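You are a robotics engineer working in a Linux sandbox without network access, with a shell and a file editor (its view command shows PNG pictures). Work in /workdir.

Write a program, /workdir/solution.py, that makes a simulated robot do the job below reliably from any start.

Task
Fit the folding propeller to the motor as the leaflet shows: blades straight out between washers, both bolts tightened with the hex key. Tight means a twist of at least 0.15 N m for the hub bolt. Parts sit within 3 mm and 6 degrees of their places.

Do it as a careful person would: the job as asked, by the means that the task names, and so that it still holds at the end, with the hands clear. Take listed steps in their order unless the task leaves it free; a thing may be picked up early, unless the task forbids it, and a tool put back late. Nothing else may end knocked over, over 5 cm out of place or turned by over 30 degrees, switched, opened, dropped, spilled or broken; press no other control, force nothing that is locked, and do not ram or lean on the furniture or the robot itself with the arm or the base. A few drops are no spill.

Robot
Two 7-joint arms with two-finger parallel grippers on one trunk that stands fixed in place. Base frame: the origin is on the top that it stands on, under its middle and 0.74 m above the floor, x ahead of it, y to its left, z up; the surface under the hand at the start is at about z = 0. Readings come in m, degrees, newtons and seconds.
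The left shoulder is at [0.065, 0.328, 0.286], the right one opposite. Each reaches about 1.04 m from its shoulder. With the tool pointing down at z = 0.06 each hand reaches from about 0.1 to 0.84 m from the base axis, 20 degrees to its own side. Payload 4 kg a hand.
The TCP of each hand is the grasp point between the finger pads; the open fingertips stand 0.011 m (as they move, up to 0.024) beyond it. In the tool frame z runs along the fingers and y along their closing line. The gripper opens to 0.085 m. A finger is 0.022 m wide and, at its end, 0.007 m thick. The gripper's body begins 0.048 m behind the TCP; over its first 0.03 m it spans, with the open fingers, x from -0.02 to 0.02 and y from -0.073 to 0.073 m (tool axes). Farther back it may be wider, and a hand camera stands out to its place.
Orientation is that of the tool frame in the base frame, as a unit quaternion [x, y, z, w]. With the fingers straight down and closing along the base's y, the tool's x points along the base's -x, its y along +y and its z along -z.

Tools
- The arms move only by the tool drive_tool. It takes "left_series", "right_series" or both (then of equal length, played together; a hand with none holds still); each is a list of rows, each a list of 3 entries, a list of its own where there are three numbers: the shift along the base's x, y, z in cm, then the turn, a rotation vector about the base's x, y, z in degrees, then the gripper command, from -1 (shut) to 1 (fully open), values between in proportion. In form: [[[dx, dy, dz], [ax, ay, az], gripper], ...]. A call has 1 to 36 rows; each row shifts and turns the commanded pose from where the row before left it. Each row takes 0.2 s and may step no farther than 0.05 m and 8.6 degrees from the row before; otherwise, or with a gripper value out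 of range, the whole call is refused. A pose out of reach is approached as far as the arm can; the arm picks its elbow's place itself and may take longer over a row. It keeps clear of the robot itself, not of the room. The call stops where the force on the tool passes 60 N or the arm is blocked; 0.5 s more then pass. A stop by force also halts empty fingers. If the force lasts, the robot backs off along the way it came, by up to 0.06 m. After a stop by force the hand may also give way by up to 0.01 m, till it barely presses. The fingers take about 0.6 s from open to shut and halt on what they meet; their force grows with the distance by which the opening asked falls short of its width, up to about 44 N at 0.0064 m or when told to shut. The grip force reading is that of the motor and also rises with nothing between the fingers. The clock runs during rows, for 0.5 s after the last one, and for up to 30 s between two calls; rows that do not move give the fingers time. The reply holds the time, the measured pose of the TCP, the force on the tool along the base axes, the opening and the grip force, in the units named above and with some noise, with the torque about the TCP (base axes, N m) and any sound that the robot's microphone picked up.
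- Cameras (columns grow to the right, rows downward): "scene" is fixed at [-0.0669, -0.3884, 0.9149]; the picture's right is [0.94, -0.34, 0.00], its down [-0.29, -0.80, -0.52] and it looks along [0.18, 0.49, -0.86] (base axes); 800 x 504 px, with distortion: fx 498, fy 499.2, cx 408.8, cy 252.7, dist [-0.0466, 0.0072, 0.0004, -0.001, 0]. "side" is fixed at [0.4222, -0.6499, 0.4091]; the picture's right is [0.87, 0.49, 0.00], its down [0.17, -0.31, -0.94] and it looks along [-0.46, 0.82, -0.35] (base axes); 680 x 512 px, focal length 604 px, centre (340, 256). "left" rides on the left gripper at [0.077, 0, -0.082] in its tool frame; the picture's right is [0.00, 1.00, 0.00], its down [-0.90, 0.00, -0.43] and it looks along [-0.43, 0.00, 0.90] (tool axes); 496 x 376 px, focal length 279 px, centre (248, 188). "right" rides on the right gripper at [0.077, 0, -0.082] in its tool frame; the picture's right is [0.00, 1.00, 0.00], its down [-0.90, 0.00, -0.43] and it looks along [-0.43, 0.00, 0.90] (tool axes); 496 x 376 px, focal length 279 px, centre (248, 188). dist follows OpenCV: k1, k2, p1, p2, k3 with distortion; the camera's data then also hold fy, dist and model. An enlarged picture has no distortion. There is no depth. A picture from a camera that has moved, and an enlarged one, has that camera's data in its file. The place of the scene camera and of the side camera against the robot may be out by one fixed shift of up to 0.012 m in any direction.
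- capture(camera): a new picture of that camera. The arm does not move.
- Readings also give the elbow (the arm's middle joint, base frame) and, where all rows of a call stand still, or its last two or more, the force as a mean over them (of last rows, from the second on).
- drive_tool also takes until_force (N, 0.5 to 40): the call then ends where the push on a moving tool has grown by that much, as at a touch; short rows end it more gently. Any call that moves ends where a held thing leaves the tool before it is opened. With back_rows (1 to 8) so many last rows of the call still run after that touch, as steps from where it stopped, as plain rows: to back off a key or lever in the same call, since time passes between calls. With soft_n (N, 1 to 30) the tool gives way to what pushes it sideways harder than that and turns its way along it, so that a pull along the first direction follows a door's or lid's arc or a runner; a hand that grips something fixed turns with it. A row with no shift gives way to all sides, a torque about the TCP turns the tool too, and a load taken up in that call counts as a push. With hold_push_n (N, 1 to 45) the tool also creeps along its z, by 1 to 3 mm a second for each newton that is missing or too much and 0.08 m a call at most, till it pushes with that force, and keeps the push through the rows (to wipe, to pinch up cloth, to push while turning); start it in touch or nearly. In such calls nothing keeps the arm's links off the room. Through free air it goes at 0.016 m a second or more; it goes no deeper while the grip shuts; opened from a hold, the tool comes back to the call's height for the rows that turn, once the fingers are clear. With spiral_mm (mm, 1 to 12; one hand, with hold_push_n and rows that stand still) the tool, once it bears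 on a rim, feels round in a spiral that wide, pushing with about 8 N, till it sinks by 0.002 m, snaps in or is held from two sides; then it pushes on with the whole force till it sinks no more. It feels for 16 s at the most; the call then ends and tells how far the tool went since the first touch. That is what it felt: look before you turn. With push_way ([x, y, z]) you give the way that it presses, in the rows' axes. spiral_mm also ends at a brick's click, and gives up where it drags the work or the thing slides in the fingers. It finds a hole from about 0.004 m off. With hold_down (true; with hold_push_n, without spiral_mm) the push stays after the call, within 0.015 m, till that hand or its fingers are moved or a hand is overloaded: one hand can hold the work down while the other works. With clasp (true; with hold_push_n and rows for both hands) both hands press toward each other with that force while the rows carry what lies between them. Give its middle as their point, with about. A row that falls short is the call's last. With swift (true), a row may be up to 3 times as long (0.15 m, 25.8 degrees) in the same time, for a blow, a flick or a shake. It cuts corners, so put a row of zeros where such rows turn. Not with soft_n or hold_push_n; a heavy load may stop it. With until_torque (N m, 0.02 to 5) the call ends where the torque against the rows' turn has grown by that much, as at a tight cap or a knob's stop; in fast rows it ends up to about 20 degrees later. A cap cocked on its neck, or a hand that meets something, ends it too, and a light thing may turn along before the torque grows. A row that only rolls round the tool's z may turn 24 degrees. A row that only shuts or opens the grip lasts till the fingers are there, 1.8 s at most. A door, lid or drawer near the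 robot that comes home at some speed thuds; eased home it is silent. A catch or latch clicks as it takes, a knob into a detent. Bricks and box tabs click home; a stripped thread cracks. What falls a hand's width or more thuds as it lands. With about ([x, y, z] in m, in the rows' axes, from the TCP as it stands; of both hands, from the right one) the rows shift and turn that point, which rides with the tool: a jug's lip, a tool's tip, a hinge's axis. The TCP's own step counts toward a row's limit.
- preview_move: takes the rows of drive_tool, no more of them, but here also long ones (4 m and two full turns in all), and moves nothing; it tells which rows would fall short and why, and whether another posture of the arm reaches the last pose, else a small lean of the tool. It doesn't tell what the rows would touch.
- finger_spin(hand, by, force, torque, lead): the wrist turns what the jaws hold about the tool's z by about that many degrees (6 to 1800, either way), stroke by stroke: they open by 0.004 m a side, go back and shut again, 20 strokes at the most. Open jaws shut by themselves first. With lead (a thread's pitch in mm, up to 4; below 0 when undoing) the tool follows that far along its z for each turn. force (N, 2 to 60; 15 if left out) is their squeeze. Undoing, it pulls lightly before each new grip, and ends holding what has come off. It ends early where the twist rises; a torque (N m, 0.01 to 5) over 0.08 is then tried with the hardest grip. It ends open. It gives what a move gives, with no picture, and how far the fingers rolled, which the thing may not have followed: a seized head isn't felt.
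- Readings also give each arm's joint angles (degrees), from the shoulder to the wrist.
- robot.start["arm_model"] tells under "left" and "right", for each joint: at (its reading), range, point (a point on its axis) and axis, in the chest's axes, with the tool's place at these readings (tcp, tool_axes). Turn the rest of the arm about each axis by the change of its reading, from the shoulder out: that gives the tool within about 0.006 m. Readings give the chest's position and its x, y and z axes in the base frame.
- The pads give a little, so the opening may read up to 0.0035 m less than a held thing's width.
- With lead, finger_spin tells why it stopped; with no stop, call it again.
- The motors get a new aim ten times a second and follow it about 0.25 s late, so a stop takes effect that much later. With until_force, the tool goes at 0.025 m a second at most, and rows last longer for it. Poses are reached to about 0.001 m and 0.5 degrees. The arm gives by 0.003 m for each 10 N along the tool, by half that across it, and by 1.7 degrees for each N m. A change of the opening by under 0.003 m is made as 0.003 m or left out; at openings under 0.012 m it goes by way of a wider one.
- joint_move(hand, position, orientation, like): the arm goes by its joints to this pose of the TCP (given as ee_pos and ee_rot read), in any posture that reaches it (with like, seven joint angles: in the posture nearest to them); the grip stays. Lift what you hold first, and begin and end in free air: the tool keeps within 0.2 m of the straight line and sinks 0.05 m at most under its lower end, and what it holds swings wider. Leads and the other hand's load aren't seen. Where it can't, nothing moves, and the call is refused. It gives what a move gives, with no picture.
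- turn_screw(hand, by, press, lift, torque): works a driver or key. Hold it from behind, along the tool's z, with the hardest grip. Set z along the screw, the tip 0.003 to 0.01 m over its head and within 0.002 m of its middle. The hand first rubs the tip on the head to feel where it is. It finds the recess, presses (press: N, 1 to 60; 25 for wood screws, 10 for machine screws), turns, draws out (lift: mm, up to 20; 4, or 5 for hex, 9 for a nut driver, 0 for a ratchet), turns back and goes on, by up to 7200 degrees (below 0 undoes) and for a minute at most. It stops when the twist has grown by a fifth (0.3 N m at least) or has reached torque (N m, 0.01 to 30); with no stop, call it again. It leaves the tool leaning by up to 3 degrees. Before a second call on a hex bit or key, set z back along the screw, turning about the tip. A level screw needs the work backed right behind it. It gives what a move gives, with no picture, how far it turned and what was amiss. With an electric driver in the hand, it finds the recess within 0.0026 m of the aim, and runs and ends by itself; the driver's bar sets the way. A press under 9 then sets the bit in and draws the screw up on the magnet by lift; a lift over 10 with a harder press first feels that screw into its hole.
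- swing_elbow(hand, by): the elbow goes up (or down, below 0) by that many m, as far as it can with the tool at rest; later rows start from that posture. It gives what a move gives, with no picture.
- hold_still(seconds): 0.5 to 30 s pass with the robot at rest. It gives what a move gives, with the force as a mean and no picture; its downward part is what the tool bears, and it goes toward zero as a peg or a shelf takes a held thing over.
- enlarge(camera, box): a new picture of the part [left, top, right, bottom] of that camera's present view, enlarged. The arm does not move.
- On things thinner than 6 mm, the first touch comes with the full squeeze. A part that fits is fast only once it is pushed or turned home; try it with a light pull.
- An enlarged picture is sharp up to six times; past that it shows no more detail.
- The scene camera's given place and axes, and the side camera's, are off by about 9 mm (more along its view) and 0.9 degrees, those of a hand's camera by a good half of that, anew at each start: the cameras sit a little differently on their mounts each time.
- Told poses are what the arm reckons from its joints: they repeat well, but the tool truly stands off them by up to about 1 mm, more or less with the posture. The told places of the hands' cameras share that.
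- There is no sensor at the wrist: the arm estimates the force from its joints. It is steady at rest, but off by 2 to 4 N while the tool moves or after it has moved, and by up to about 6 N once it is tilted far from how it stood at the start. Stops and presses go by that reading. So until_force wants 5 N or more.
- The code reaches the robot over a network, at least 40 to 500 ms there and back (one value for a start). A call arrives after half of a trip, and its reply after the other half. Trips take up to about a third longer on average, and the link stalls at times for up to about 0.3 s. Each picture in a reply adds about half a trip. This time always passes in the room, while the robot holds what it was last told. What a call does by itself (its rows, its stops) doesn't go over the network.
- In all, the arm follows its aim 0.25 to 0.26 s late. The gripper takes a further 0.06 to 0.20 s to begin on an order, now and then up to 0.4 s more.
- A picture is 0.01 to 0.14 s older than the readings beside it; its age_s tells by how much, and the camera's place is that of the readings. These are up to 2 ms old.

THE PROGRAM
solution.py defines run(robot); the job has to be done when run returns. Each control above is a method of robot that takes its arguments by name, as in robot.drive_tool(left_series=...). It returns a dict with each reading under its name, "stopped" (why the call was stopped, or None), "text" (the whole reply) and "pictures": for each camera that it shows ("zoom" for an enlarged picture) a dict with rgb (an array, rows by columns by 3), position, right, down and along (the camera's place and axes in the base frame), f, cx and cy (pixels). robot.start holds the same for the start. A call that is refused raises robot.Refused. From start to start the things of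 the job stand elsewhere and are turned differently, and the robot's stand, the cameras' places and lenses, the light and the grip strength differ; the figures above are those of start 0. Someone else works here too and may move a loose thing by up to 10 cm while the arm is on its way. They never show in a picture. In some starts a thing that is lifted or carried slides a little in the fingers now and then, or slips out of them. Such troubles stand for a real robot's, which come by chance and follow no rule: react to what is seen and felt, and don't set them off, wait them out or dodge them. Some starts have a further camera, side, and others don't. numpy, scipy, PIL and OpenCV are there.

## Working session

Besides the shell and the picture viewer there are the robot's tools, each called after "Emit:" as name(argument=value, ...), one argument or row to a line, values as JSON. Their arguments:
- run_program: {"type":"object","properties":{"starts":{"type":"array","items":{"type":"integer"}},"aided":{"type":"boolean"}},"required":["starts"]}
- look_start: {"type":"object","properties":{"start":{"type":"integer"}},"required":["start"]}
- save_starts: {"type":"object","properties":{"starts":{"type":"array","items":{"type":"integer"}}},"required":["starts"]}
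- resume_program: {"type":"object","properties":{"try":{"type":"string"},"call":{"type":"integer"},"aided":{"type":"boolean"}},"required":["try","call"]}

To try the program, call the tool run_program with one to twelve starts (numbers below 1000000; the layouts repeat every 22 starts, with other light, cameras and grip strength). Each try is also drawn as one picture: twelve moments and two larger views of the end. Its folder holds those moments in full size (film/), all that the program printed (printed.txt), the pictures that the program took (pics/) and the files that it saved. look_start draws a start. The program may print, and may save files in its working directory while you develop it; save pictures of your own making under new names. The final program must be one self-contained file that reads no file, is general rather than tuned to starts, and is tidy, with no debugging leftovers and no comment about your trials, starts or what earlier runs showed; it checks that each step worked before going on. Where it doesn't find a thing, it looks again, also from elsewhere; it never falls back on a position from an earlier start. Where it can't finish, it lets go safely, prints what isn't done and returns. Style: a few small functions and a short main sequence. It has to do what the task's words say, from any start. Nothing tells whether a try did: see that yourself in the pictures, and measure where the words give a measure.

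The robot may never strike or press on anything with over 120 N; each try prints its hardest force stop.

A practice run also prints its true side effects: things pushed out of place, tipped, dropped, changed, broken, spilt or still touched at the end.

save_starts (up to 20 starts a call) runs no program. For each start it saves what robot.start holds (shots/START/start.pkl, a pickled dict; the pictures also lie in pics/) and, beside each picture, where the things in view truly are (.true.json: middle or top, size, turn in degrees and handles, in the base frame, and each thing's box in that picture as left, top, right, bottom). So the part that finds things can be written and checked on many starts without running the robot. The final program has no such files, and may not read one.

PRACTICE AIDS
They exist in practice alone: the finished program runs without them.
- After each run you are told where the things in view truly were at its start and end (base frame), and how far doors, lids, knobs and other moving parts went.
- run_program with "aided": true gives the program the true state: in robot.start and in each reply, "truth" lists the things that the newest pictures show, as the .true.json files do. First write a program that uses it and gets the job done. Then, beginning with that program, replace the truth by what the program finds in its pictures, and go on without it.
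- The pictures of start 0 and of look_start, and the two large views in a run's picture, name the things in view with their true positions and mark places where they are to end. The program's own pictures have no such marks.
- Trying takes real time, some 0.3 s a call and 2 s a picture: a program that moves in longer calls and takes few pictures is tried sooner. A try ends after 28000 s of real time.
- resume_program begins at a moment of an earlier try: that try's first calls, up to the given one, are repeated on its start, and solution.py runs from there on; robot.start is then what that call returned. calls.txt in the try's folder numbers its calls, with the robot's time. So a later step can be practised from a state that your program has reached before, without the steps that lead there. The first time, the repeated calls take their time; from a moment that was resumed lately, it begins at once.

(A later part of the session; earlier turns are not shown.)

```bash
cd /workdir; ls; ls dev; wc -l dev/src/*.py; ls runs | tail -20
```

```text
dev
pics
runs
shots
solution.py
start0
__pycache__
arg.txt
b1.py
b2.py
b3.py
b4.py
b5.py
build.py
c1.py
c2.py
c3.py
c4.py
c5.py
c6.py
c7.py
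c8.py
c9.py
cal8.npy
calL.npy
calR.npy
dbg.py
ed.py
fake.py
fit.py
full.py
fullstress.py
g1.py
k1.py
k2.py
k3.py
k4.py
k5.py
k6.py
kin.py
ks.sh
l1.py
l2.py
l3.py
l4.py
lib.py
m1.py
m2.py
motors.pkl
ov.py
p1.py
p2.py
p3.py
p4.py
p5.py
p6.py
r1.py
r2.py
res.sh
s1.py
s2.py
s3.py
s4.py
s5.py
s6.py
s7.py
sk.sh
sol.py
src
src_bak1
src_bak2
src_bak3
src_bak4
src_bak5
stress.py
t1.py
t2.py
t3.py
t4.py
tr.py
v1.py
w1.py
x1.py
  168 dev/src/a_geometry.py
  156 dev/src/b_shapes.py
  178 dev/src/c_pictures.py
  209 dev/src/d_arms.py
  134 dev/src/e_room.py
  279 dev/src/f_planning.py
  220 dev/src/g_finding.py
  246 dev/src/h_handling.py
  140 dev/src/i_key.py
   73 dev/src/j_main.py
 1803 total
043_start1
043_start3
043_start9
044_start0
044_start1
044_start3
044_start9
045_start0
046_start9
047_start0
048_start0
049_start0
049_start7
050_start0
051_start0
052_start0
052_start4
053_start0
054_start0
055_start4
```

```bash
cd /workdir/dev; cat src/h_handling.py src/j_main.py
```

```text
# ---------------------------------------------------------------- handling

ASIDE = np.array([at(*shift) for radius in (20, 40, 60) for shift in circle(radius, 0, corners=12)])
PECKS = [(0, 0)] * 2 + [tuple(p[:2]) for r in (1, 2, 3) for p in circle(0.9 * r, 0, corners=6 * r)]


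def close_up(arm, thing):
    """An enlarged picture of a thing, or of a blade's root."""
    points = thing.shape.points
    return arm.zoom(put(thing.pose, points[points[:, 0] < 70]), 20 if thing.shape is BOLT else 13)


def look_again(room, arm, thing):
    """Measures a thing anew from close by."""
    arm.jaws(LOOKING)
    shape, view, others = thing.shape, close_up(arm, thing), room.solids(but=thing)
    if shape in (WASHER, BOLT) and slant(thing.pose) > 3:
        (sure, T), least = stray_fit(view, shape, view.project(thing.middle()), others), 0.4
    else:
        hidden, doubt = [solid for solid in others if solid[:, 2].max() > thing.middle()[2]], doubt_in(shape, thing.pose)
        guesses = [at(z=z) @ thing.pose for z in ((0, -6, 6) if doubt[2] > 2 else (0,))]
        T, sure, _ = match(view, shape, guesses, 8, doubt, hidden)
        least = 0.75 if shape is BOLT else 0.6
    if sure < least:
        raise Lost(thing)
    thing.pose = T


def feel_down(arm, depth):
    """Lowers the hand till it, or what it holds, touches. Tells whether it did within the depth."""
    return bool(arm.move(at(z=-depth) @ arm.aim, stride=1.5, until_force=7))


def pick(room, thing, stop):
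    """Takes a part up. Gives the stop at which it can be put back."""
    arm, grip = stop.arm, stop.grasp
    arm.jaws(LOOKING)
    travel(room, arm, stop.posture)
    look_again(room, arm, thing)
    change = min((step_between(stop.pose, thing.pose @ at(yaw=spin)) for spin in thing.shape.spins), key=lambda s: norm(s[3:]))
    if norm(change[:3]) > 9 or norm(change[3:]) > 12:
        raise Trouble(f"the {thing.shape.name} has moved")
    thing.pose = nudged(stop.pose, change)
    tool = thing.pose @ inv(grip.in_hand)
    arm.jaws(grip.opening)
    try:
        arm.move(at(z=14) @ tool)
        touched = feel_down(arm, 14 + grip.delve)
        if touched and arm.tool[2, 3] > tool[2, 3] + 2.5:
            raise Trouble(f"the fingers met something above the {thing.shape.name}")
        if touched and thing.shape is WASHER:
            arm.move(at(z=-1.5) @ arm.tool)         # or the fingertips would ride up over it
        arm.jaws(*(33, 30, 27, 24) * (thing.shape is WASHER), 0)       # snapped at, a washer jumps away
        if abs(arm.gap + 1 - grip.width) > 4:
            arm.jaws(grip.opening)
            raise Lost(thing)
        arm.part, arm.in_hand, arm.least_gap, thing.step = thing, inv(arm.tool) @ thing.pose, arm.gap - 4, None
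        return stop._replace(pose=at(z=grip.drop) @ arm.held)
    finally:
        arm.move(at(z=RISE) @ tool)


def marks_of(base):
    return put(base.pose, np.vstack([loop for loop, _ in MARKS[base.shape].rims]))


def base_at(room, T):
    """The thing that has a seat at the pose T, or None for a plain place."""
    bases = [plate for plate in room.every(PLATE) if plate.step] + [room.the(RIG), room.the(TRAY)]
    return next((base for base in bases if norm(marks_of(base)[:, :2] - T[:2, 3], axis=1).min() < 25), None)


def seat_on(base, T):
    """The pose T in the frame of a base, centred on the hole or post that it is meant for."""
    seat = inv(base.pose) @ T
    for centre in (loop.mean(0)[:2] for loop, _ in MARKS[base.shape].rims):
        if norm(centre - seat[:2, 3]) < 8:
            seat[:2, 3] = centre
    return seat


def free_poses(room, arm, poses):
    """Those of the poses, all close by, to which the hand can bring what it holds."""
    space = Space(room, arm, without=arm.part)
    return (T for T in poses if space.on_the_way(arm.chain.polished(arm.joints[None], T @ inv(arm.in_hand))) > 3)


def vantage(room, arm, marks, T):
    """A pose near T for the held part, at which the camera sees the marks past it."""
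    view, part = arm.wide_view, arm.part

    def sight(S):
        tool = S @ inv(arm.in_hand)
        view.camera = tool @ arm.mount
        solids = [put(tool, solid) for solid in finger_solids(arm.gap)] + part.shape.placed(S) + room.solids(but=part)
        return min(view.shows(marks + (0, 0, 0.5), view.cover(solids, 1)).mean(), 0.45) - distance(S, T) / 400

    return next(free_poses(room, arm, takewhile(lambda S: S is not T, sorted([T, *(ASIDE @ T)], key=sight, reverse=True))), T)


def check_hold(arm):
    """Measures how the part sits in the fingers."""
    shape = arm.part.shape
    lean, turn = 0.3 if shape is BOLT else 3, 0.01 if shape.spins is ROUND else 2
    fit = match(close_up(arm, arm.part), shape, [arm.held], 8, (3, 3, 0.1, lean, lean, turn))
    if fit.quality > 0.5:
        arm.in_hand = inv(arm.tool) @ fit.pose


def check_key_hold(room, arm, T):
    """The same for the key, which may have swung or slid. Its dark tip needs a place near T with plain ground behind it."""
    sight = (arm.held - arm.tool @ arm.mount)[:3, 3]
    clutter = np.vstack([put(thing.pose, thing.shape.points) for thing in room.things if thing is not arm.part])
    clutter, fits = clutter[clutter[:, 2] > 12], []
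    shifts = [pose((0, 0, KEY_LONG - 12 - slip), (0, swing, 0)) @ at(z=12 - KEY_LONG)
              for slip, swing in product((0, 4, 8), np.arange(-15, 16, 1.5))]
    plainest = sorted(ASIDE @ T, key=lambda S: -norm(np.cross(clutter - S[:3, 3], sight), axis=1).min())
    for S in [*islice(free_poses(room, arm, plainest), 4), T]:
        arm.bring(S)
        fit = match(close_up(arm, arm.part), HELD_KEY, arm.held @ np.array(shifts), 8, (3, 3, 2, 3, 3, 2))
        fits.append((fit.quality, inv(arm.tool) @ fit.pose))
        if fit.quality > 0.88:
            break
    arm.in_hand = finest([(0.7, arm.in_hand), *fits])[1]


def line_up(room, arm, base, seat):
    """Measures the held part and the base that has its seat. Gives the height at which it is clear of the base."""
    goal, marks = base.pose @ seat, marks_of(base)
    marks = marks[norm(marks[:, :2] - goal[:2, 3], axis=1) < (70 if base.shape is not TRAY else 10)]
    clear = max(marks[:, 2].max() - goal[2, 3], 0) + 4
    above = at(z=clear + 4) @ goal
    arm.bring(vantage(room, arm, marks, above))
    view = arm.zoom(marks.mean(0), np.ptp(marks[:, :2], axis=0).max() / 2 + 18)
    fit = match(view, MARKS[base.shape], [base.pose], 6, (4, 4, 0.05, 0.01, 0.01, 0.5), room.solids(but=base))
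    if fit.quality > 0.6:
        base.pose = fit.pose
    if arm.part.shape is KEY:
        check_key_hold(room, arm, above)
    else:
        check_hold(arm)
    return clear


def lower_onto(room, arm, goal):
    """Lowers the held part to its goal, feeling round for the seat where it catches. Gives the goal as found."""
    base = base_at(room, goal)
    if not base:
        arm.bring(at(z=14) @ goal)
        feel_down(arm, 15)
        return goal
    seat = seat_on(base, goal)
    for attempt, peck in enumerate(PECKS):
        if attempt in (0, 1, 8, 20):
            clear = line_up(room, arm, base, seat)
        above = at(*peck, clear) @ base.pose @ seat
        arm.bring(above)
        feel_down(arm, clear + 1)
        if arm.held[2, 3] < goal[2, 3] + max(1.8, 0.4 * (clear - 4)):
            return base.pose @ seat
        arm.bring(above)
    raise Trouble(f"the {arm.part.shape.name} does not go onto its seat")


def set_down(room, stop):
    arm, part = stop.arm, stop.arm.part
    travel(room, arm, stop.posture)
    height, goal = arm.tool[2, 3], stop.pose
    try:
        with suppress(Lost):        # it may have dropped into its seat
            goal = lower_onto(room, arm, goal)
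        part.pose, arm.part = at(z=-stop.grasp.drop) @ goal, None
        arm.jaws(stop.grasp.opening)
    finally:
        arm.rise_to(height)
    look_again(room, arm, part)


def carry(room, thing, move):
    """Takes a part from one stop to another. If it can't be set down there, it goes back."""
    back = pick(room, thing, move.first)
    try:
        set_down(room, move.second)
    except Trouble:
        if back.arm.part:
            set_down(room, back)
        raise


def drag(room, thing):
    """Presses the shut fingertips on a part that can't be grasped where it is, and draws it into the open."""
    arm, posture, tool, shift = plan_drag(room, thing)
    arm.jaws(0)
    travel(room, arm, posture)
    try:
        arm.move(at(z=10) @ tool)
        feel_down(arm, 22)
        arm.move(at(z=-1.5) @ arm.tool)
        arm.move(at(*shift) @ arm.aim, stride=5, until_force=20)
    finally:
        arm.rise_to(tool[2, 3] + RISE)
    thing.pose = at(*shift) @ thing.pose
    raise Lost(thing)


def upright_places(room, thing, goal):
    """Where a fallen bolt or key can be stood up, to be taken anew from above."""
    if thing.shape is KEY:
        return [goal @ at(yaw=yaw) for yaw in range(0, 180, 30)]
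    sleeves = [room.the(TRAY).pose @ T for T in SLEEVES]
    return [T for T in sleeves if all(distance(T, bolt.pose) > 5 for bolt in room.every(BOLT))]


def check_seat(room, thing, step):
    """Marks a part as fitted if it was last seen in the step's seat. Tells whether it was."""
    goal = room.the(step.base).pose @ step.seat
    turn = min(norm(step_between(goal, thing.pose @ at(yaw=spin))[3:]) for spin in thing.shape.spins)
    if distance(goal, thing.pose) < (4 if thing.shape is KEY else 2.5) and turn < {BLADE: 1.5, PLATE: 3}.get(thing.shape, 10):
        thing.step = step.number
    return thing.step == step.number


def is_in_the_way(room, thing):
    """Whether a part lies on the motor's stand."""
    x, y, _ = put(inv(room.the(RIG).pose) @ thing.pose, thing.shape.points).T
    return ((abs(x) < 200) & (abs(y) < 52)).any()


def fit_part(room, step):
    """Moves a loose part to its seat, or a step toward it. One that has fallen on the motor comes first."""
    goal = room.the(step.base).pose @ step.seat
    loose = sorted((thing for thing in room.every(step.shape) if not thing.step),
                   key=lambda thing: distance(thing.pose, goal) + 30 * slant(thing.pose))
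    loose = [thing for thing in loose if is_in_the_way(room, thing)] or loose
    if check_seat(room, loose[0], step):
        return
    for thing in loose:
        if move := plan_move(room, thing, upright_places(room, thing, goal) if thing.is_fallen() else [goal]):
            carry(room, thing, move)
            check_seat(room, thing, step)
            return
    if step.shape in LYING and not loose[-1].is_fallen():
        raise Trouble(f"neither arm can bring a {step.shape.name} to its place")
    drag(room, loose[-1])


# ---------------------------------------------------------------- main

Step = namedtuple("Step", "words work number shape base seat")
KEY_STEP = 10       # follows the nine parts


def stack():
    """The leaflet's parts in their order: each with the thing that it goes on, and its seat there."""
    z = BAR_TOP
    for shape, thick in ((WASHER, WASHER_THICK), (BLADE, ROOT_THICK), (WASHER, WASHER_THICK)):
        yield from ((shape, RIG, at(yaw=yaw) @ at(POST, 0, z)) for yaw in (0, 180))
        z += thick
    yield PLATE, RIG, at(z=z)
    yield from ((BOLT, PLATE, hole) for hole in HOLES)


def open_steps(room):
    """What is still to do, in its order."""
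    key = (KEY_STEP, KEY, TRAY, room.key_seat)
    steps = [Step(f"fit a {part[0].name}", fit_part, number, *part) for number, part in enumerate(stack(), 1)]
    steps = [step for step in [*steps, Step("put the key in its tube", fit_part, *key)]
             if all(thing.step != step.number for thing in room.things)]
    return steps + [Step("tighten a bolt", key_round, *key)] * (2 - sum(bolt.tight for bolt in room.every(BOLT)))


def work(room):
    """Takes step after step, tries again what fails, and searches for what gets lost on the way."""
    fewest = np.inf
    while steps := open_steps(room):
        room.setbacks, fewest = room.setbacks + 1 if len(steps) >= fewest else 0, min(fewest, len(steps))
        if room.setbacks > 15 or any(arm.part for arm in room.arms):
            raise Trouble(f"it does not work to {steps[0].words}")
        try:
            steps[0].work(room, steps[0])
        except Lost as lost:
            room.things.remove(lost.thing)
            search(room, lost.thing.shape, lost.thing.middle())
        except Trouble as trouble:
            print(f"Trying again: {trouble}.")


def get_ready(room):
    for arm in room.arms:
        arm.rise_to(400)
    for arm in room.arms:
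        arm.calibrate()
    survey(room)
    survey_tray(room)
    key = room.the(KEY)
    key.step, room.key_seat = KEY_STEP, at(z=TRAY_TOP, yaw=heading((inv(room.the(TRAY).pose) @ key.pose)[:, 0]))


def clear_away(room):
    """Lowers whatever is still in a hand till it rests, lets go, and parks the arms."""
    for arm in room.arms:
        if arm.part:
            height, arm.part = arm.tool[2, 3], None
            arm.move(at(z=-height) @ arm.tool, stride=20, until_force=7)
            arm.jaws(arm.gap + 12)
            arm.rise_to(height)
    for arm in room.arms:
        if arm.busy:
            travel(room, arm, PARKED)


def run(robot):
    room = Room(robot)
    try:
        get_ready(room)
        work(room)
    except Trouble as trouble:
        print(f"Stopped: {trouble}. Not done: {', '.join(step.words for step in open_steps(room))}.")
    clear_away(room)
```

```bash
cd /workdir/dev; cat src/e_room.py src/f_planning.py
```

```text
# ---------------------------------------------------------------- room

FAR = 25.0                  # clearances beyond this are all alike
SELF_MARGIN = 13.0          # what the robot keeps between its own parts
ZONE = (-220.0, 560.0)      # the arms stay between these x
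HEADROOM = 135.0            # upper arms and forearms stay above all that lies on the table


class Thing:
    """A shape at a pose."""

    def __init__(self, shape, T):
        self.shape, self.pose = shape, T
        self.step = None        # the step that has brought it to its seat
        self.tight = False

    def solids(self):
        return self.shape.placed(self.pose)

    def middle(self):
        return put(self.pose, self.shape.points.mean(0))

    def is_fallen(self):
        return self.shape in LYING and slant(self.pose) > 30

    def balls(self, margin):
        points = put(self.pose, self.shape.points)
        return np.c_[points, np.full(len(points), 20.0 if self.shape is LEAFLET else margin)]


class Room:
    """The arms, and all that is known to stand round them."""

    def __init__(self, robot):
        self.arms = [Arm(robot, "left"), Arm(robot, "right")]
        self.things = []
        self.table = None           # the corners of the top
        self.unknown = 285.0        # things not yet found may stand this high
        self.key_seat = None        # how the key stood in the tray at first
        self.setbacks = 0           # failures since the last step that worked

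    def every(self, shape):
        return [thing for thing in self.things if thing.shape is shape]

    def the(self, shape):
        return self.every(shape)[0]

    def other(self, arm):
        return self.arms[arm is self.arms[0]]

    def lacks(self, shape):
        return len(self.every(shape)) < COUNT[shape]

    def add(self, shape, poses):
        """Takes in new things at these poses, till none of that shape is lacking."""
        poses = iter(poses)
        while self.lacks(shape) and (T := next(poses, None)) is not None:
            thing = Thing(shape, T)
            if all(norm(thing.middle() - known.middle()) > 12 for known in self.every(shape)):
                self.things.append(thing)

    def solids(self, but=None):
        return [solid for thing in self.things if thing is not but for solid in thing.solids()]

    def from_edge(self, point):
        """How far a point is inside the edge of the table."""
        return cv2.pointPolygonTest(self.table, (float(point[0]), float(point[1])), True)

    def on_table(self, point, margin=-10.0):
        return self.from_edge(point) > margin

    def robot_solids(self):
        """The parts of the robot that stand on the table."""
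        columns = [rod(52, 0, 330, *arm.chain.shoulder[:2]) for arm in self.arms]
        return columns + [rod(52, 0, 45), block((-120, 67), (-32, 32), (85, 112)), rod(40, 0, 90)]


def box_clearance(T, boxes, balls, floor):
    """How far boxes in the frame T are from the balls and from a level floor."""
    lowest = (put(T, boxes[:, :3])[:, 2] - boxes[:, 3:6] @ abs(T[2, :3]) - boxes[:, 6]).min()
    balls = balls[balls[:, 2] + balls[:, 3] > lowest - FAR]
    local, sizes = (balls[:, :3] - T[:3, 3]) @ T[:3, :3], boxes[:, 3:6] + boxes[:, 6:]
    room = balls[:, 3:] + FAR
    near = ((local > (boxes[:, :3] - sizes).min(0) - room) & (local < (boxes[:, :3] + sizes).max(0) + room)).all(1)
    return min(lowest - floor, (box_distance(local[near], boxes) - balls[near, 3]).min(initial=FAR))


class Space:
    """The free space round one arm, with the other arm in a given posture."""

    def __init__(self, room, arm, margin=0.0, other=PARKED, without=None):
        self.room, self.arm, self.floor = room, arm, room.unknown if margin else 0.0
        self.known = {}     # stops that have been worked out
        robot = np.vstack([MAST, room.other(arm).chain.balls(other)]) + (0, 0, 0, SELF_MARGIN)
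        things = [thing.balls(margin) for thing in room.things if thing is not without]
        self.column = arm.chain.column() + (0, 0, 0, SELF_MARGIN)
        self.balls = np.vstack([robot, self.column, *things])
        self.tall = np.vstack([robot, *(thing.balls(margin) for thing in room.every(LEAFLET))])

    def for_hand(self, T, boxes):
        x = put(T, boxes[:, :3])[:, 0]
        return min(box_clearance(T, boxes, self.balls, self.floor), x.min() - 40 - ZONE[0], ZONE[1] - 40 - x.max())

    def for_links(self, postures, boxes):
        """For each posture, the clearance of the upper arm and the forearm."""
        tools, pivots, _ = self.arm.chain.forward(postures)
        links = self.arm.chain.links(pivots)
        middles, radii = links[..., :3], links[..., 3]

        def to_balls(balls):
            return (cdist(middles.reshape(-1, 3), balls[:, :3]) - balls[:, 3]).min(1).reshape(radii.shape)

        upper = (middles[:, :8] - tools[:, None, :3, 3]) @ tools[:, :3, :3]
        to_hand = box_distance(upper.reshape(-1, 3), boxes).reshape(-1, 8) - SELF_MARGIN
        x, z = middles[..., 0], middles[..., 2]
        around = np.minimum.reduce([to_balls(self.tall), x - ZONE[0], ZONE[1] - x, z - HEADROOM])
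        return np.hstack([around - radii, to_hand - radii[:, :8], (to_balls(self.column) - radii)[:, 8:]]).min(1)

    def on_the_way(self, postures):
        """The least clearance of the arm, its hand and what it holds, over a row of postures."""
        arm, boxes = self.arm, hand_boxes(self.arm.gap)
        least = min(self.for_links(postures, boxes).min(), arm.chain.slack(postures).min())
        tools, pivots, _ = arm.chain.forward(postures)
        for T, links in zip(tools, arm.chain.links(pivots)):
            least = min(least, self.for_hand(T, boxes))
            if arm.part:
                balls = np.vstack([self.balls, links + (0, 0, 0, SELF_MARGIN)])
                least = min(least, box_clearance(T @ arm.in_hand, arm.part.shape.boxes, balls, self.floor),
                            (self.room.from_edge(T[:, 3]) - 90) / 3)
            if least < -FAR:
                break
        return least


# ---------------------------------------------------------------- planning

RISE = 60.0         # each pick and each placing begins this far above its pose
LOOKING = 46.0      # there the fingers open this wide, for the camera to see between them
TILTS = (0, 15, 25, 35, 45, -15, -30)
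TIP_IN_SIGHT = ((0, -15), (-10, -15), (-8, -8), (0, -25))       # place along the key's handle, and tilt

# in_hand: the part's pose in the tool's frame; drop: how far above its seat the part is let go;
# delve: how much further the fingertips feel for the ground, where the part is too thin to be caught above it
Grasp = namedtuple("Grasp", "in_hand width opening drop merit delve", defaults=[0])
Stop = namedtuple("Stop", "merit arm grasp pose posture")       # pose: the part's, turned as the hand meets it
Move = namedtuple("Move", "merit first second")                 # the stops at which a part is picked and set down


def finest(options):
    """The option of the highest merit, or None."""
    return max(filter(None, options), key=lambda option: option[0], default=None)


def grasp(point, yaw, tilt, sink, width, merit=0.0, spare=12.0, drop=0.0, inward=None, part=at()):
    """Fingers either side of a point. Their lowest corner is sink below it, and inward from it along their tips."""
    sine, cosine = abs(np.sin(np.radians(tilt))), np.cos(np.radians(tilt))
    inward = inward or min(11.0, 0.5 * sink / max(sine, 1e-6))
    contact = (np.sign(tilt) * (inward - 11), 0, finger_reach(width) - (sink - inward * sine) / cosine)
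    tool = at(*point, yaw) @ pointing_down(tilt) @ at(*np.negative(contact))
    merit -= abs(tilt - 25) / 8 + 4 * (tilt < 0) + max(10 - spare, 0) / 2
    return Grasp(inv(tool) @ part, width, width + spare, drop, merit)


def raising_grasps(height, yaw, width):
    """Slanted grasps of a bolt or the key, at a height on it, that clear the ground both while it lies and when it stands."""
    for tilt, spare in product((45, 50, 55, 60, -30, -35, -40, -45), (10, 6)):
        inward, merit = 22 - 5 / np.cos(np.radians(tilt)), -abs(abs(tilt - 10) - 45) / 3
        yield grasp((0, 0, height), yaw, tilt, inward * abs(np.sin(np.radians(tilt))), width, merit, spare, 1.5, inward)


def shifting_grasps():
    """Grasps of a lying bolt: across its head, end to end, and across its shank."""
    for way, tilt, spare in product((0, 180), (*TILTS, 55), (10, 6)):
        for skew in (0, -25, 25):
            yield grasp((6, 0, 13), way + skew, tilt, 9.5, 13, -abs(skew) / 4, spare + abs(skew) / 12, part=BOLT_LYING)
        yield grasp((0, 0, 13), way + 90, tilt, 10.5, BOLT_LONG, -2, spare, part=BOLT_LYING)
        if tilt == 0:
            yield grasp((-10.5, 0, 10.5), way, tilt, 7.5, 8, -2, spare, part=BOLT_LYING)


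def grasps(shape, start, goal):
    """The ways to hold a part that is to go from one pose to another."""
    if shape is WASHER:
        on_peg = abs(start[2, 3] - PEGS[0][2, 3]) < 1 or slant(start) > 10
        return ([grasp((0, 0, WASHER_THICK), 0, tilt, 4.5, 30, drop=3) for tilt in TILTS if on_peg] +
                [grasp((0, 0, WASHER_THICK), 0, tilt, 1.9, 30, 2 * (tilt == 0) - 2, 7, 3, 0.5)._replace(delve=6)
                 for tilt in (0, 25, 35, 45, -30)])
    if shape is BLADE:
        by_root = [grasp((0, 0, ROOT_THICK), way + skew, tilt, 6, 32, -abs(skew) / 10, spare)
                   for way, skew, tilt, spare in product((0, 180), (0, -20, 20), TILTS, (12, 6))]
        return by_root + [grasp((x, 0, 6), way, tilt, 12, width, -2, drop=8) for way, tilt in product((0, 180), TILTS)
                          for x, width in ((75, 41), (110, 41)) if goal[2, 3] == 0]
    if shape is PLATE:
        return [grasp((x, 0, PLATE_THICK), 0, tilt, 5, 34, -abs(x) / 8, spare)
                for x, tilt, spare in product((0, -18, 18), TILTS, (12, 6))]
    if slant(start) < 30 and shape is BOLT:
        return [grasp((0, 0, BOLT_LONG), 0, tilt, 7, 13) for tilt in TILTS]
    if slant(start) < 30:
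        return [grasp((x, 0, KEY_LONG), 0, tilt, 20, 18, x / 5) for x, tilt in TIP_IN_SIGHT]
    if slant(goal) < 30:
        return list(raising_grasps(SHANK + 1.5, 0, 13) if shape is BOLT else raising_grasps(66, 90, 6.5))
    if shape is BOLT:
        return list(shifting_grasps())
    return [grasp((-5, 0, 10), way, tilt, 8, 6.5, part=KEY_LYING) for way, tilt in product((0, 180), TILTS)]


def effort(a, b):
    """What it takes from a merit to go from one posture to another."""
    return np.abs(a - b) @ (1, 1, 1, 1, 1, 1, 0.3) / 60


def postures_for(space, poses, gap):
    """The postures at poses[0] from which the hand can pass through all the poses, each after its merit.

    A merit is 0 at best. After setbacks, chance has a say in it, so that the next plan is another one.
    """
    chain, boxes = space.arm.chain, hand_boxes(gap)
    clearance = 9.0
    for T in poses[::-1]:
        clearance = min(clearance, space.for_hand(T, boxes) if T[2, 2] < 0 else 0)
        if clearance < 0.5:
            return []
    sequence = [chain.postures(T) for T in poses]
    if any(postures is None for postures in sequence):
        return []
    slack = np.min([chain.slack(postures) for postures in sequence], 0)
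    jump = np.abs(np.diff(sequence, axis=0)).max((0, 2), initial=0)
    rows = np.flatnonzero((slack > 4) & (jump < 45))
    if len(rows) == 0:
        return []
    links = np.min([space.for_links(postures[rows], boxes) for postures in (sequence[0], sequence[-1])], 0)
    elbow = chain.forward(sequence[0])[1][:, 3, 2]
    merits = np.minimum(slack[rows] - 20, 0) / 4 + np.minimum(links - FAR, 0) / 5 + (elbow[rows] - elbow.max()) / 40
    merits += np.sqrt(clearance) - 3 - 3 * (sequence[0][rows, 5] < 0) - 3 * (sequence[0][rows, 1] < 0)
    return list(zip(merits[links >= 2] - space.room.setbacks * DICE.random(), sequence[0][rows[links >= 2]]))


def stops_at(space, shape, T, grip):
    """Ways for a hand to meet a part at the pose T with this grasp."""
    def strain(turned):
        wrist = put(turned @ inv(grip.in_hand), (0, 0, -space.arm.chain.lengths[2]))
        return abs(norm(wrist - space.arm.chain.shoulder) - 420) + DICE.normal(0, 20 * space.room.setbacks)

    def by_turn():
        turns, askew = [T @ at(yaw=spin) for spin in shape.spins], 0.13 if shape.spins is ROUND else 0.7
        for turned in sorted((S for S in turns if abs(S[2, :3] @ grip.in_hand[1, :3]) < askew), key=strain):
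            tools = [at(z=z) @ turned @ inv(grip.in_hand) for z in (RISE, RISE / 2, 0)]
            found = postures_for(space, tools, grip.opening)
            if found and space.for_hand(tools[0], hand_boxes(LOOKING)) > 0:
                yield [Stop(merit + grip.merit, space.arm, grip, turned, posture) for merit, posture in found]
                if max(merit for merit, _ in found) > -1.5:
                    return

    case = (T.tobytes(), grip.in_hand.tobytes(), grip.opening)
    if case not in space.known:
        space.known[case] = sum(islice(by_turn(), 6), [])
    return space.known[case]


def best_move(spaces, shape, start, goal):
    """The best move of a part from one pose to another, by either arm, or None."""
    best, choices = None, product(spaces, grasps(shape, start, goal))
    for space, grip in sorted(choices, key=lambda choice: (-choice[1].merit, -choice[0].arm.busy)):
        if best and 2 * grip.merit < best.merit + 6:
            break
        firsts = stops_at(space, shape, start, grip)
        for second in firsts and stops_at(space, shape, at(z=grip.drop) @ goal, grip):
            merits = [first.merit for first in firsts] - effort(np.array([first.posture for first in firsts]), second.posture)
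            best = finest([best, Move(merits.max() + second.merit, firsts[merits.argmax()], second)])
    return best


def resting_places(room, thing):
    """Free places on the table, between a part and the robot's front, where it can be put down to be taken anew."""
    balls = np.vstack([MAST, *(arm.chain.column() for arm in room.arms), *(t.balls(0) for t in room.things)])
    for share in DICE.random(1000):
        x, y = share * thing.middle()[:2] + (1 - share) * np.array([250, 0]) + DICE.normal(0, 90, 2)
        T = at(x, y, 0, DICE.uniform(0, 360)) @ LYING.get(thing.shape, at())
        corners = put(T, thing.shape.points[::9])
        if (all(60 < point[0] < 380 and room.on_table(point, 40) for point in corners)
                and min(box_distance(put(inv(T), balls[:, :3]), thing.shape.boxes) - balls[:, 3]) > 25):
            yield T


def plan_move(room, thing, goals):
    """A move that takes a part to the first of the goals that it can, or else to a place on the way. Or None."""
    def to_goal(start):
        return next(filter(None, (best_move(spaces, thing.shape, start, goal) for goal in goals)), None)

    spaces, relays = [Space(room, arm, without=thing) for arm in room.arms], []
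    if (direct := to_goal(thing.pose)) or thing.shape in LYING and not thing.is_fallen():
        return direct
    for place in islice(resting_places(room, thing), 60):
        there = best_move(spaces, thing.shape, thing.pose, place)
        if onward := there and to_goal(place):
            relays.append(there._replace(merit=there.merit + onward.merit))
        if len(relays) == 4:
            break
    return finest(relays)


def open_shifts(room, thing):
    """The shifts by which a part can be dragged without meeting anything, those that end in the open first."""
    points = put(thing.pose, thing.shape.points)
    balls = np.vstack([MAST, *(arm.chain.column() for arm in room.arms), *(t.balls(0) for t in room.things if t is not thing)])
    heights_over = balls[:, 2] - points[:, 2].min()
    low, high = balls[(heights_over > 1) & (heights_over - balls[:, 3] < np.ptp(points[:, 2]) + 5)], balls[heights_over > 15]

    def gap(shift, some):
        return (cdist(points[::5, :2] + shift[:2], some[:, :2]) - some[:, 3]).min(initial=150)

    shifts = [shift for shift in np.vstack([circle(length, 0, corners=16) for length in (25, 60)])
              if room.on_table(thing.middle() + shift, 50)
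              and min(gap(share * shift, low) for share in np.linspace(0.1, 1, 10)) > min(gap(0 * shift, low), 4) - 1]
    return sorted(shifts, key=lambda shift: DICE.normal(0, 3 * room.setbacks) - gap(shift, high))


def plan_drag(room, thing):
    """An arm, its posture, the pose in which its shut fingertips press on a part, and the shift that frees the part."""
    top = thing.middle() * (1, 1, 0) + (0, 0, put(thing.pose, thing.shape.points)[:, 2].max())
    spaces = [Space(room, arm, without=thing) for arm in room.arms]
    for shift in open_shifts(room, thing):
        options = []
        for space, yaw, tilt in product(spaces, ROUND[::2], (0, 15, 30, 45)):
            tool = inv(grasp(top, yaw, tilt, 0, 0).in_hand)
            path = [at(*shift[:2] * share, z) @ tool for share, z in ((0, RISE), (0, 0), (0.5, 0), (1, 0), (1, RISE))]
            options += [(merit, space.arm, posture, tool, shift) for merit, posture in postures_for(space, path, 0)]
        if options:
            return finest(options)[1:]
    raise Trouble(f"neither arm can get at a {thing.shape.name}")


def steadied(arm, postures, rows):
    """Postures near the given ones in which the held part's pose has these third rows: its slant and its height."""
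    held = arm.chain.forward(postures)[0] @ arm.in_hand
    up = (held[:, :3, :3] @ rows[:, :3, None])[..., 0]
    axes = np.cross(up, (0, 0, 1)) + 1e-9
    lean = np.arctan2(norm(axes, axis=1), up[:, 2]) / norm(axes, axis=1)
    held[:, :3, :3], held[:, 2, 3] = Rotation.from_rotvec(axes * lean[:, None]).as_matrix() @ held[:, :3, :3], rows[:, 3]
    return arm.chain.polished(postures, held @ inv(arm.in_hand), 4)


def leg(arm, a, b, steady):
    """Postures from a to b, straight in the joints or, if steady, evenly in the held part's slant and height."""
    postures = np.linspace(a, b, int(np.abs(b - a) @ (9, 9, 7, 7, 5, 5, 3) / 15) + 2)
    if not steady:
        return postures
    first, last = arm.chain.forward(np.array([a, b]))[0] @ arm.in_hand
    return steadied(arm, postures, np.linspace(first[2], last[2], len(postures)))


def route(space, start, goal, steady):
    """Legs that lead from one posture to another through free space, or None."""
    def free(a, b):
        postures = leg(arm, a, b, steady)
        return np.abs(np.diff(postures, axis=0)).max() < 12 and space.on_the_way(postures) >= least

    def shortened(path):
        reach = next((i for i in range(len(path) - 1, 1, -1) if free(path[0], path[i])), 1)
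        return [leg(arm, path[0], path[reach], steady)] + (shortened(path[reach:]) if reach + 1 < len(path) else [])

    arm, trees = space.arm, [[[start]], [[goal]]]       # each tree a list of paths from its root
    least = min(0.0, *(space.on_the_way(posture[None]) for posture in (start, goal))) - 0.5
    for attempt in range(300 if steady else 600):
        grown, other = trees[attempt % 2], trees[1 - attempt % 2]
        path = grown[0]
        if attempt:
            aim = start + DICE.random() * (goal - start) + DICE.normal(0, 15 + attempt / 12, 7)
            path = min(grown, key=lambda p: norm(p[-1] - aim))
            aim = path[-1] + (aim - path[-1]) * min(1, DICE.uniform(15, 60) / norm(aim - path[-1]))
            if steady:
                row = (arm.chain.forward(grown[0][0][None])[0] @ arm.in_hand)[:, 2]
                aim = steadied(arm, aim[None], row + (0, 0, 0, DICE.uniform(0, 30 + attempt)))[0]
            if not free(path[-1], aim):
                continue
            path = path + [aim]
            grown.append(path)
        back = min(other, key=lambda p: norm(p[-1] - path[-1]))
        if free(path[-1], back[-1]):
            whole = path + back[::-1]
            return shortened(whole[::-1] if attempt % 2 else whole)
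    return None


def waypoints(chain, postures):
    """Those postures of a leg between which the joints can go straight, and the tool does nearly so."""
    tools, direct = (chain.forward(p)[0] for p in (postures, np.linspace(postures[0], postures[-1], len(postures))))
    half = len(postures) // 2
    stray = (norm(direct - tools, axis=1) @ (50, 50, 50, 1)).max()
    bulge = norm(direct[half, :3, 3] - direct[[0, -1], :3, 3].mean(0))
    if half < 2 or stray < 18 and bulge < 35 and np.abs(postures[-1] - postures[0]).max() < 130:
        return [postures[-1]]
    return waypoints(chain, postures[:half + 1]) + waypoints(chain, postures[half:])


def travel(room, arm, goal):
    """Takes an arm to a posture, after parking the other one. What it holds is carried level where that can be."""
    other = room.other(arm)
    if goal is not PARKED and other.busy:
        travel(room, other, PARKED)
    for _ in range(4):
        space = Space(room, arm, 15, other.joints, arm.part)
        legs = arm.part and route(space, arm.joints, goal, True) or route(space, arm.joints, goal, False)
        if not legs:
            break
        with suppress(arm.robot.Refused):
            for posture in [posture for postures in legs for posture in waypoints(arm.chain, postures)]:
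                if stopped := arm.swing(posture):
                    raise Trouble(f"the {arm.side} arm was stopped on its way: {stopped}")
            return
    raise Trouble(f"the {arm.side} arm finds no free way")
```

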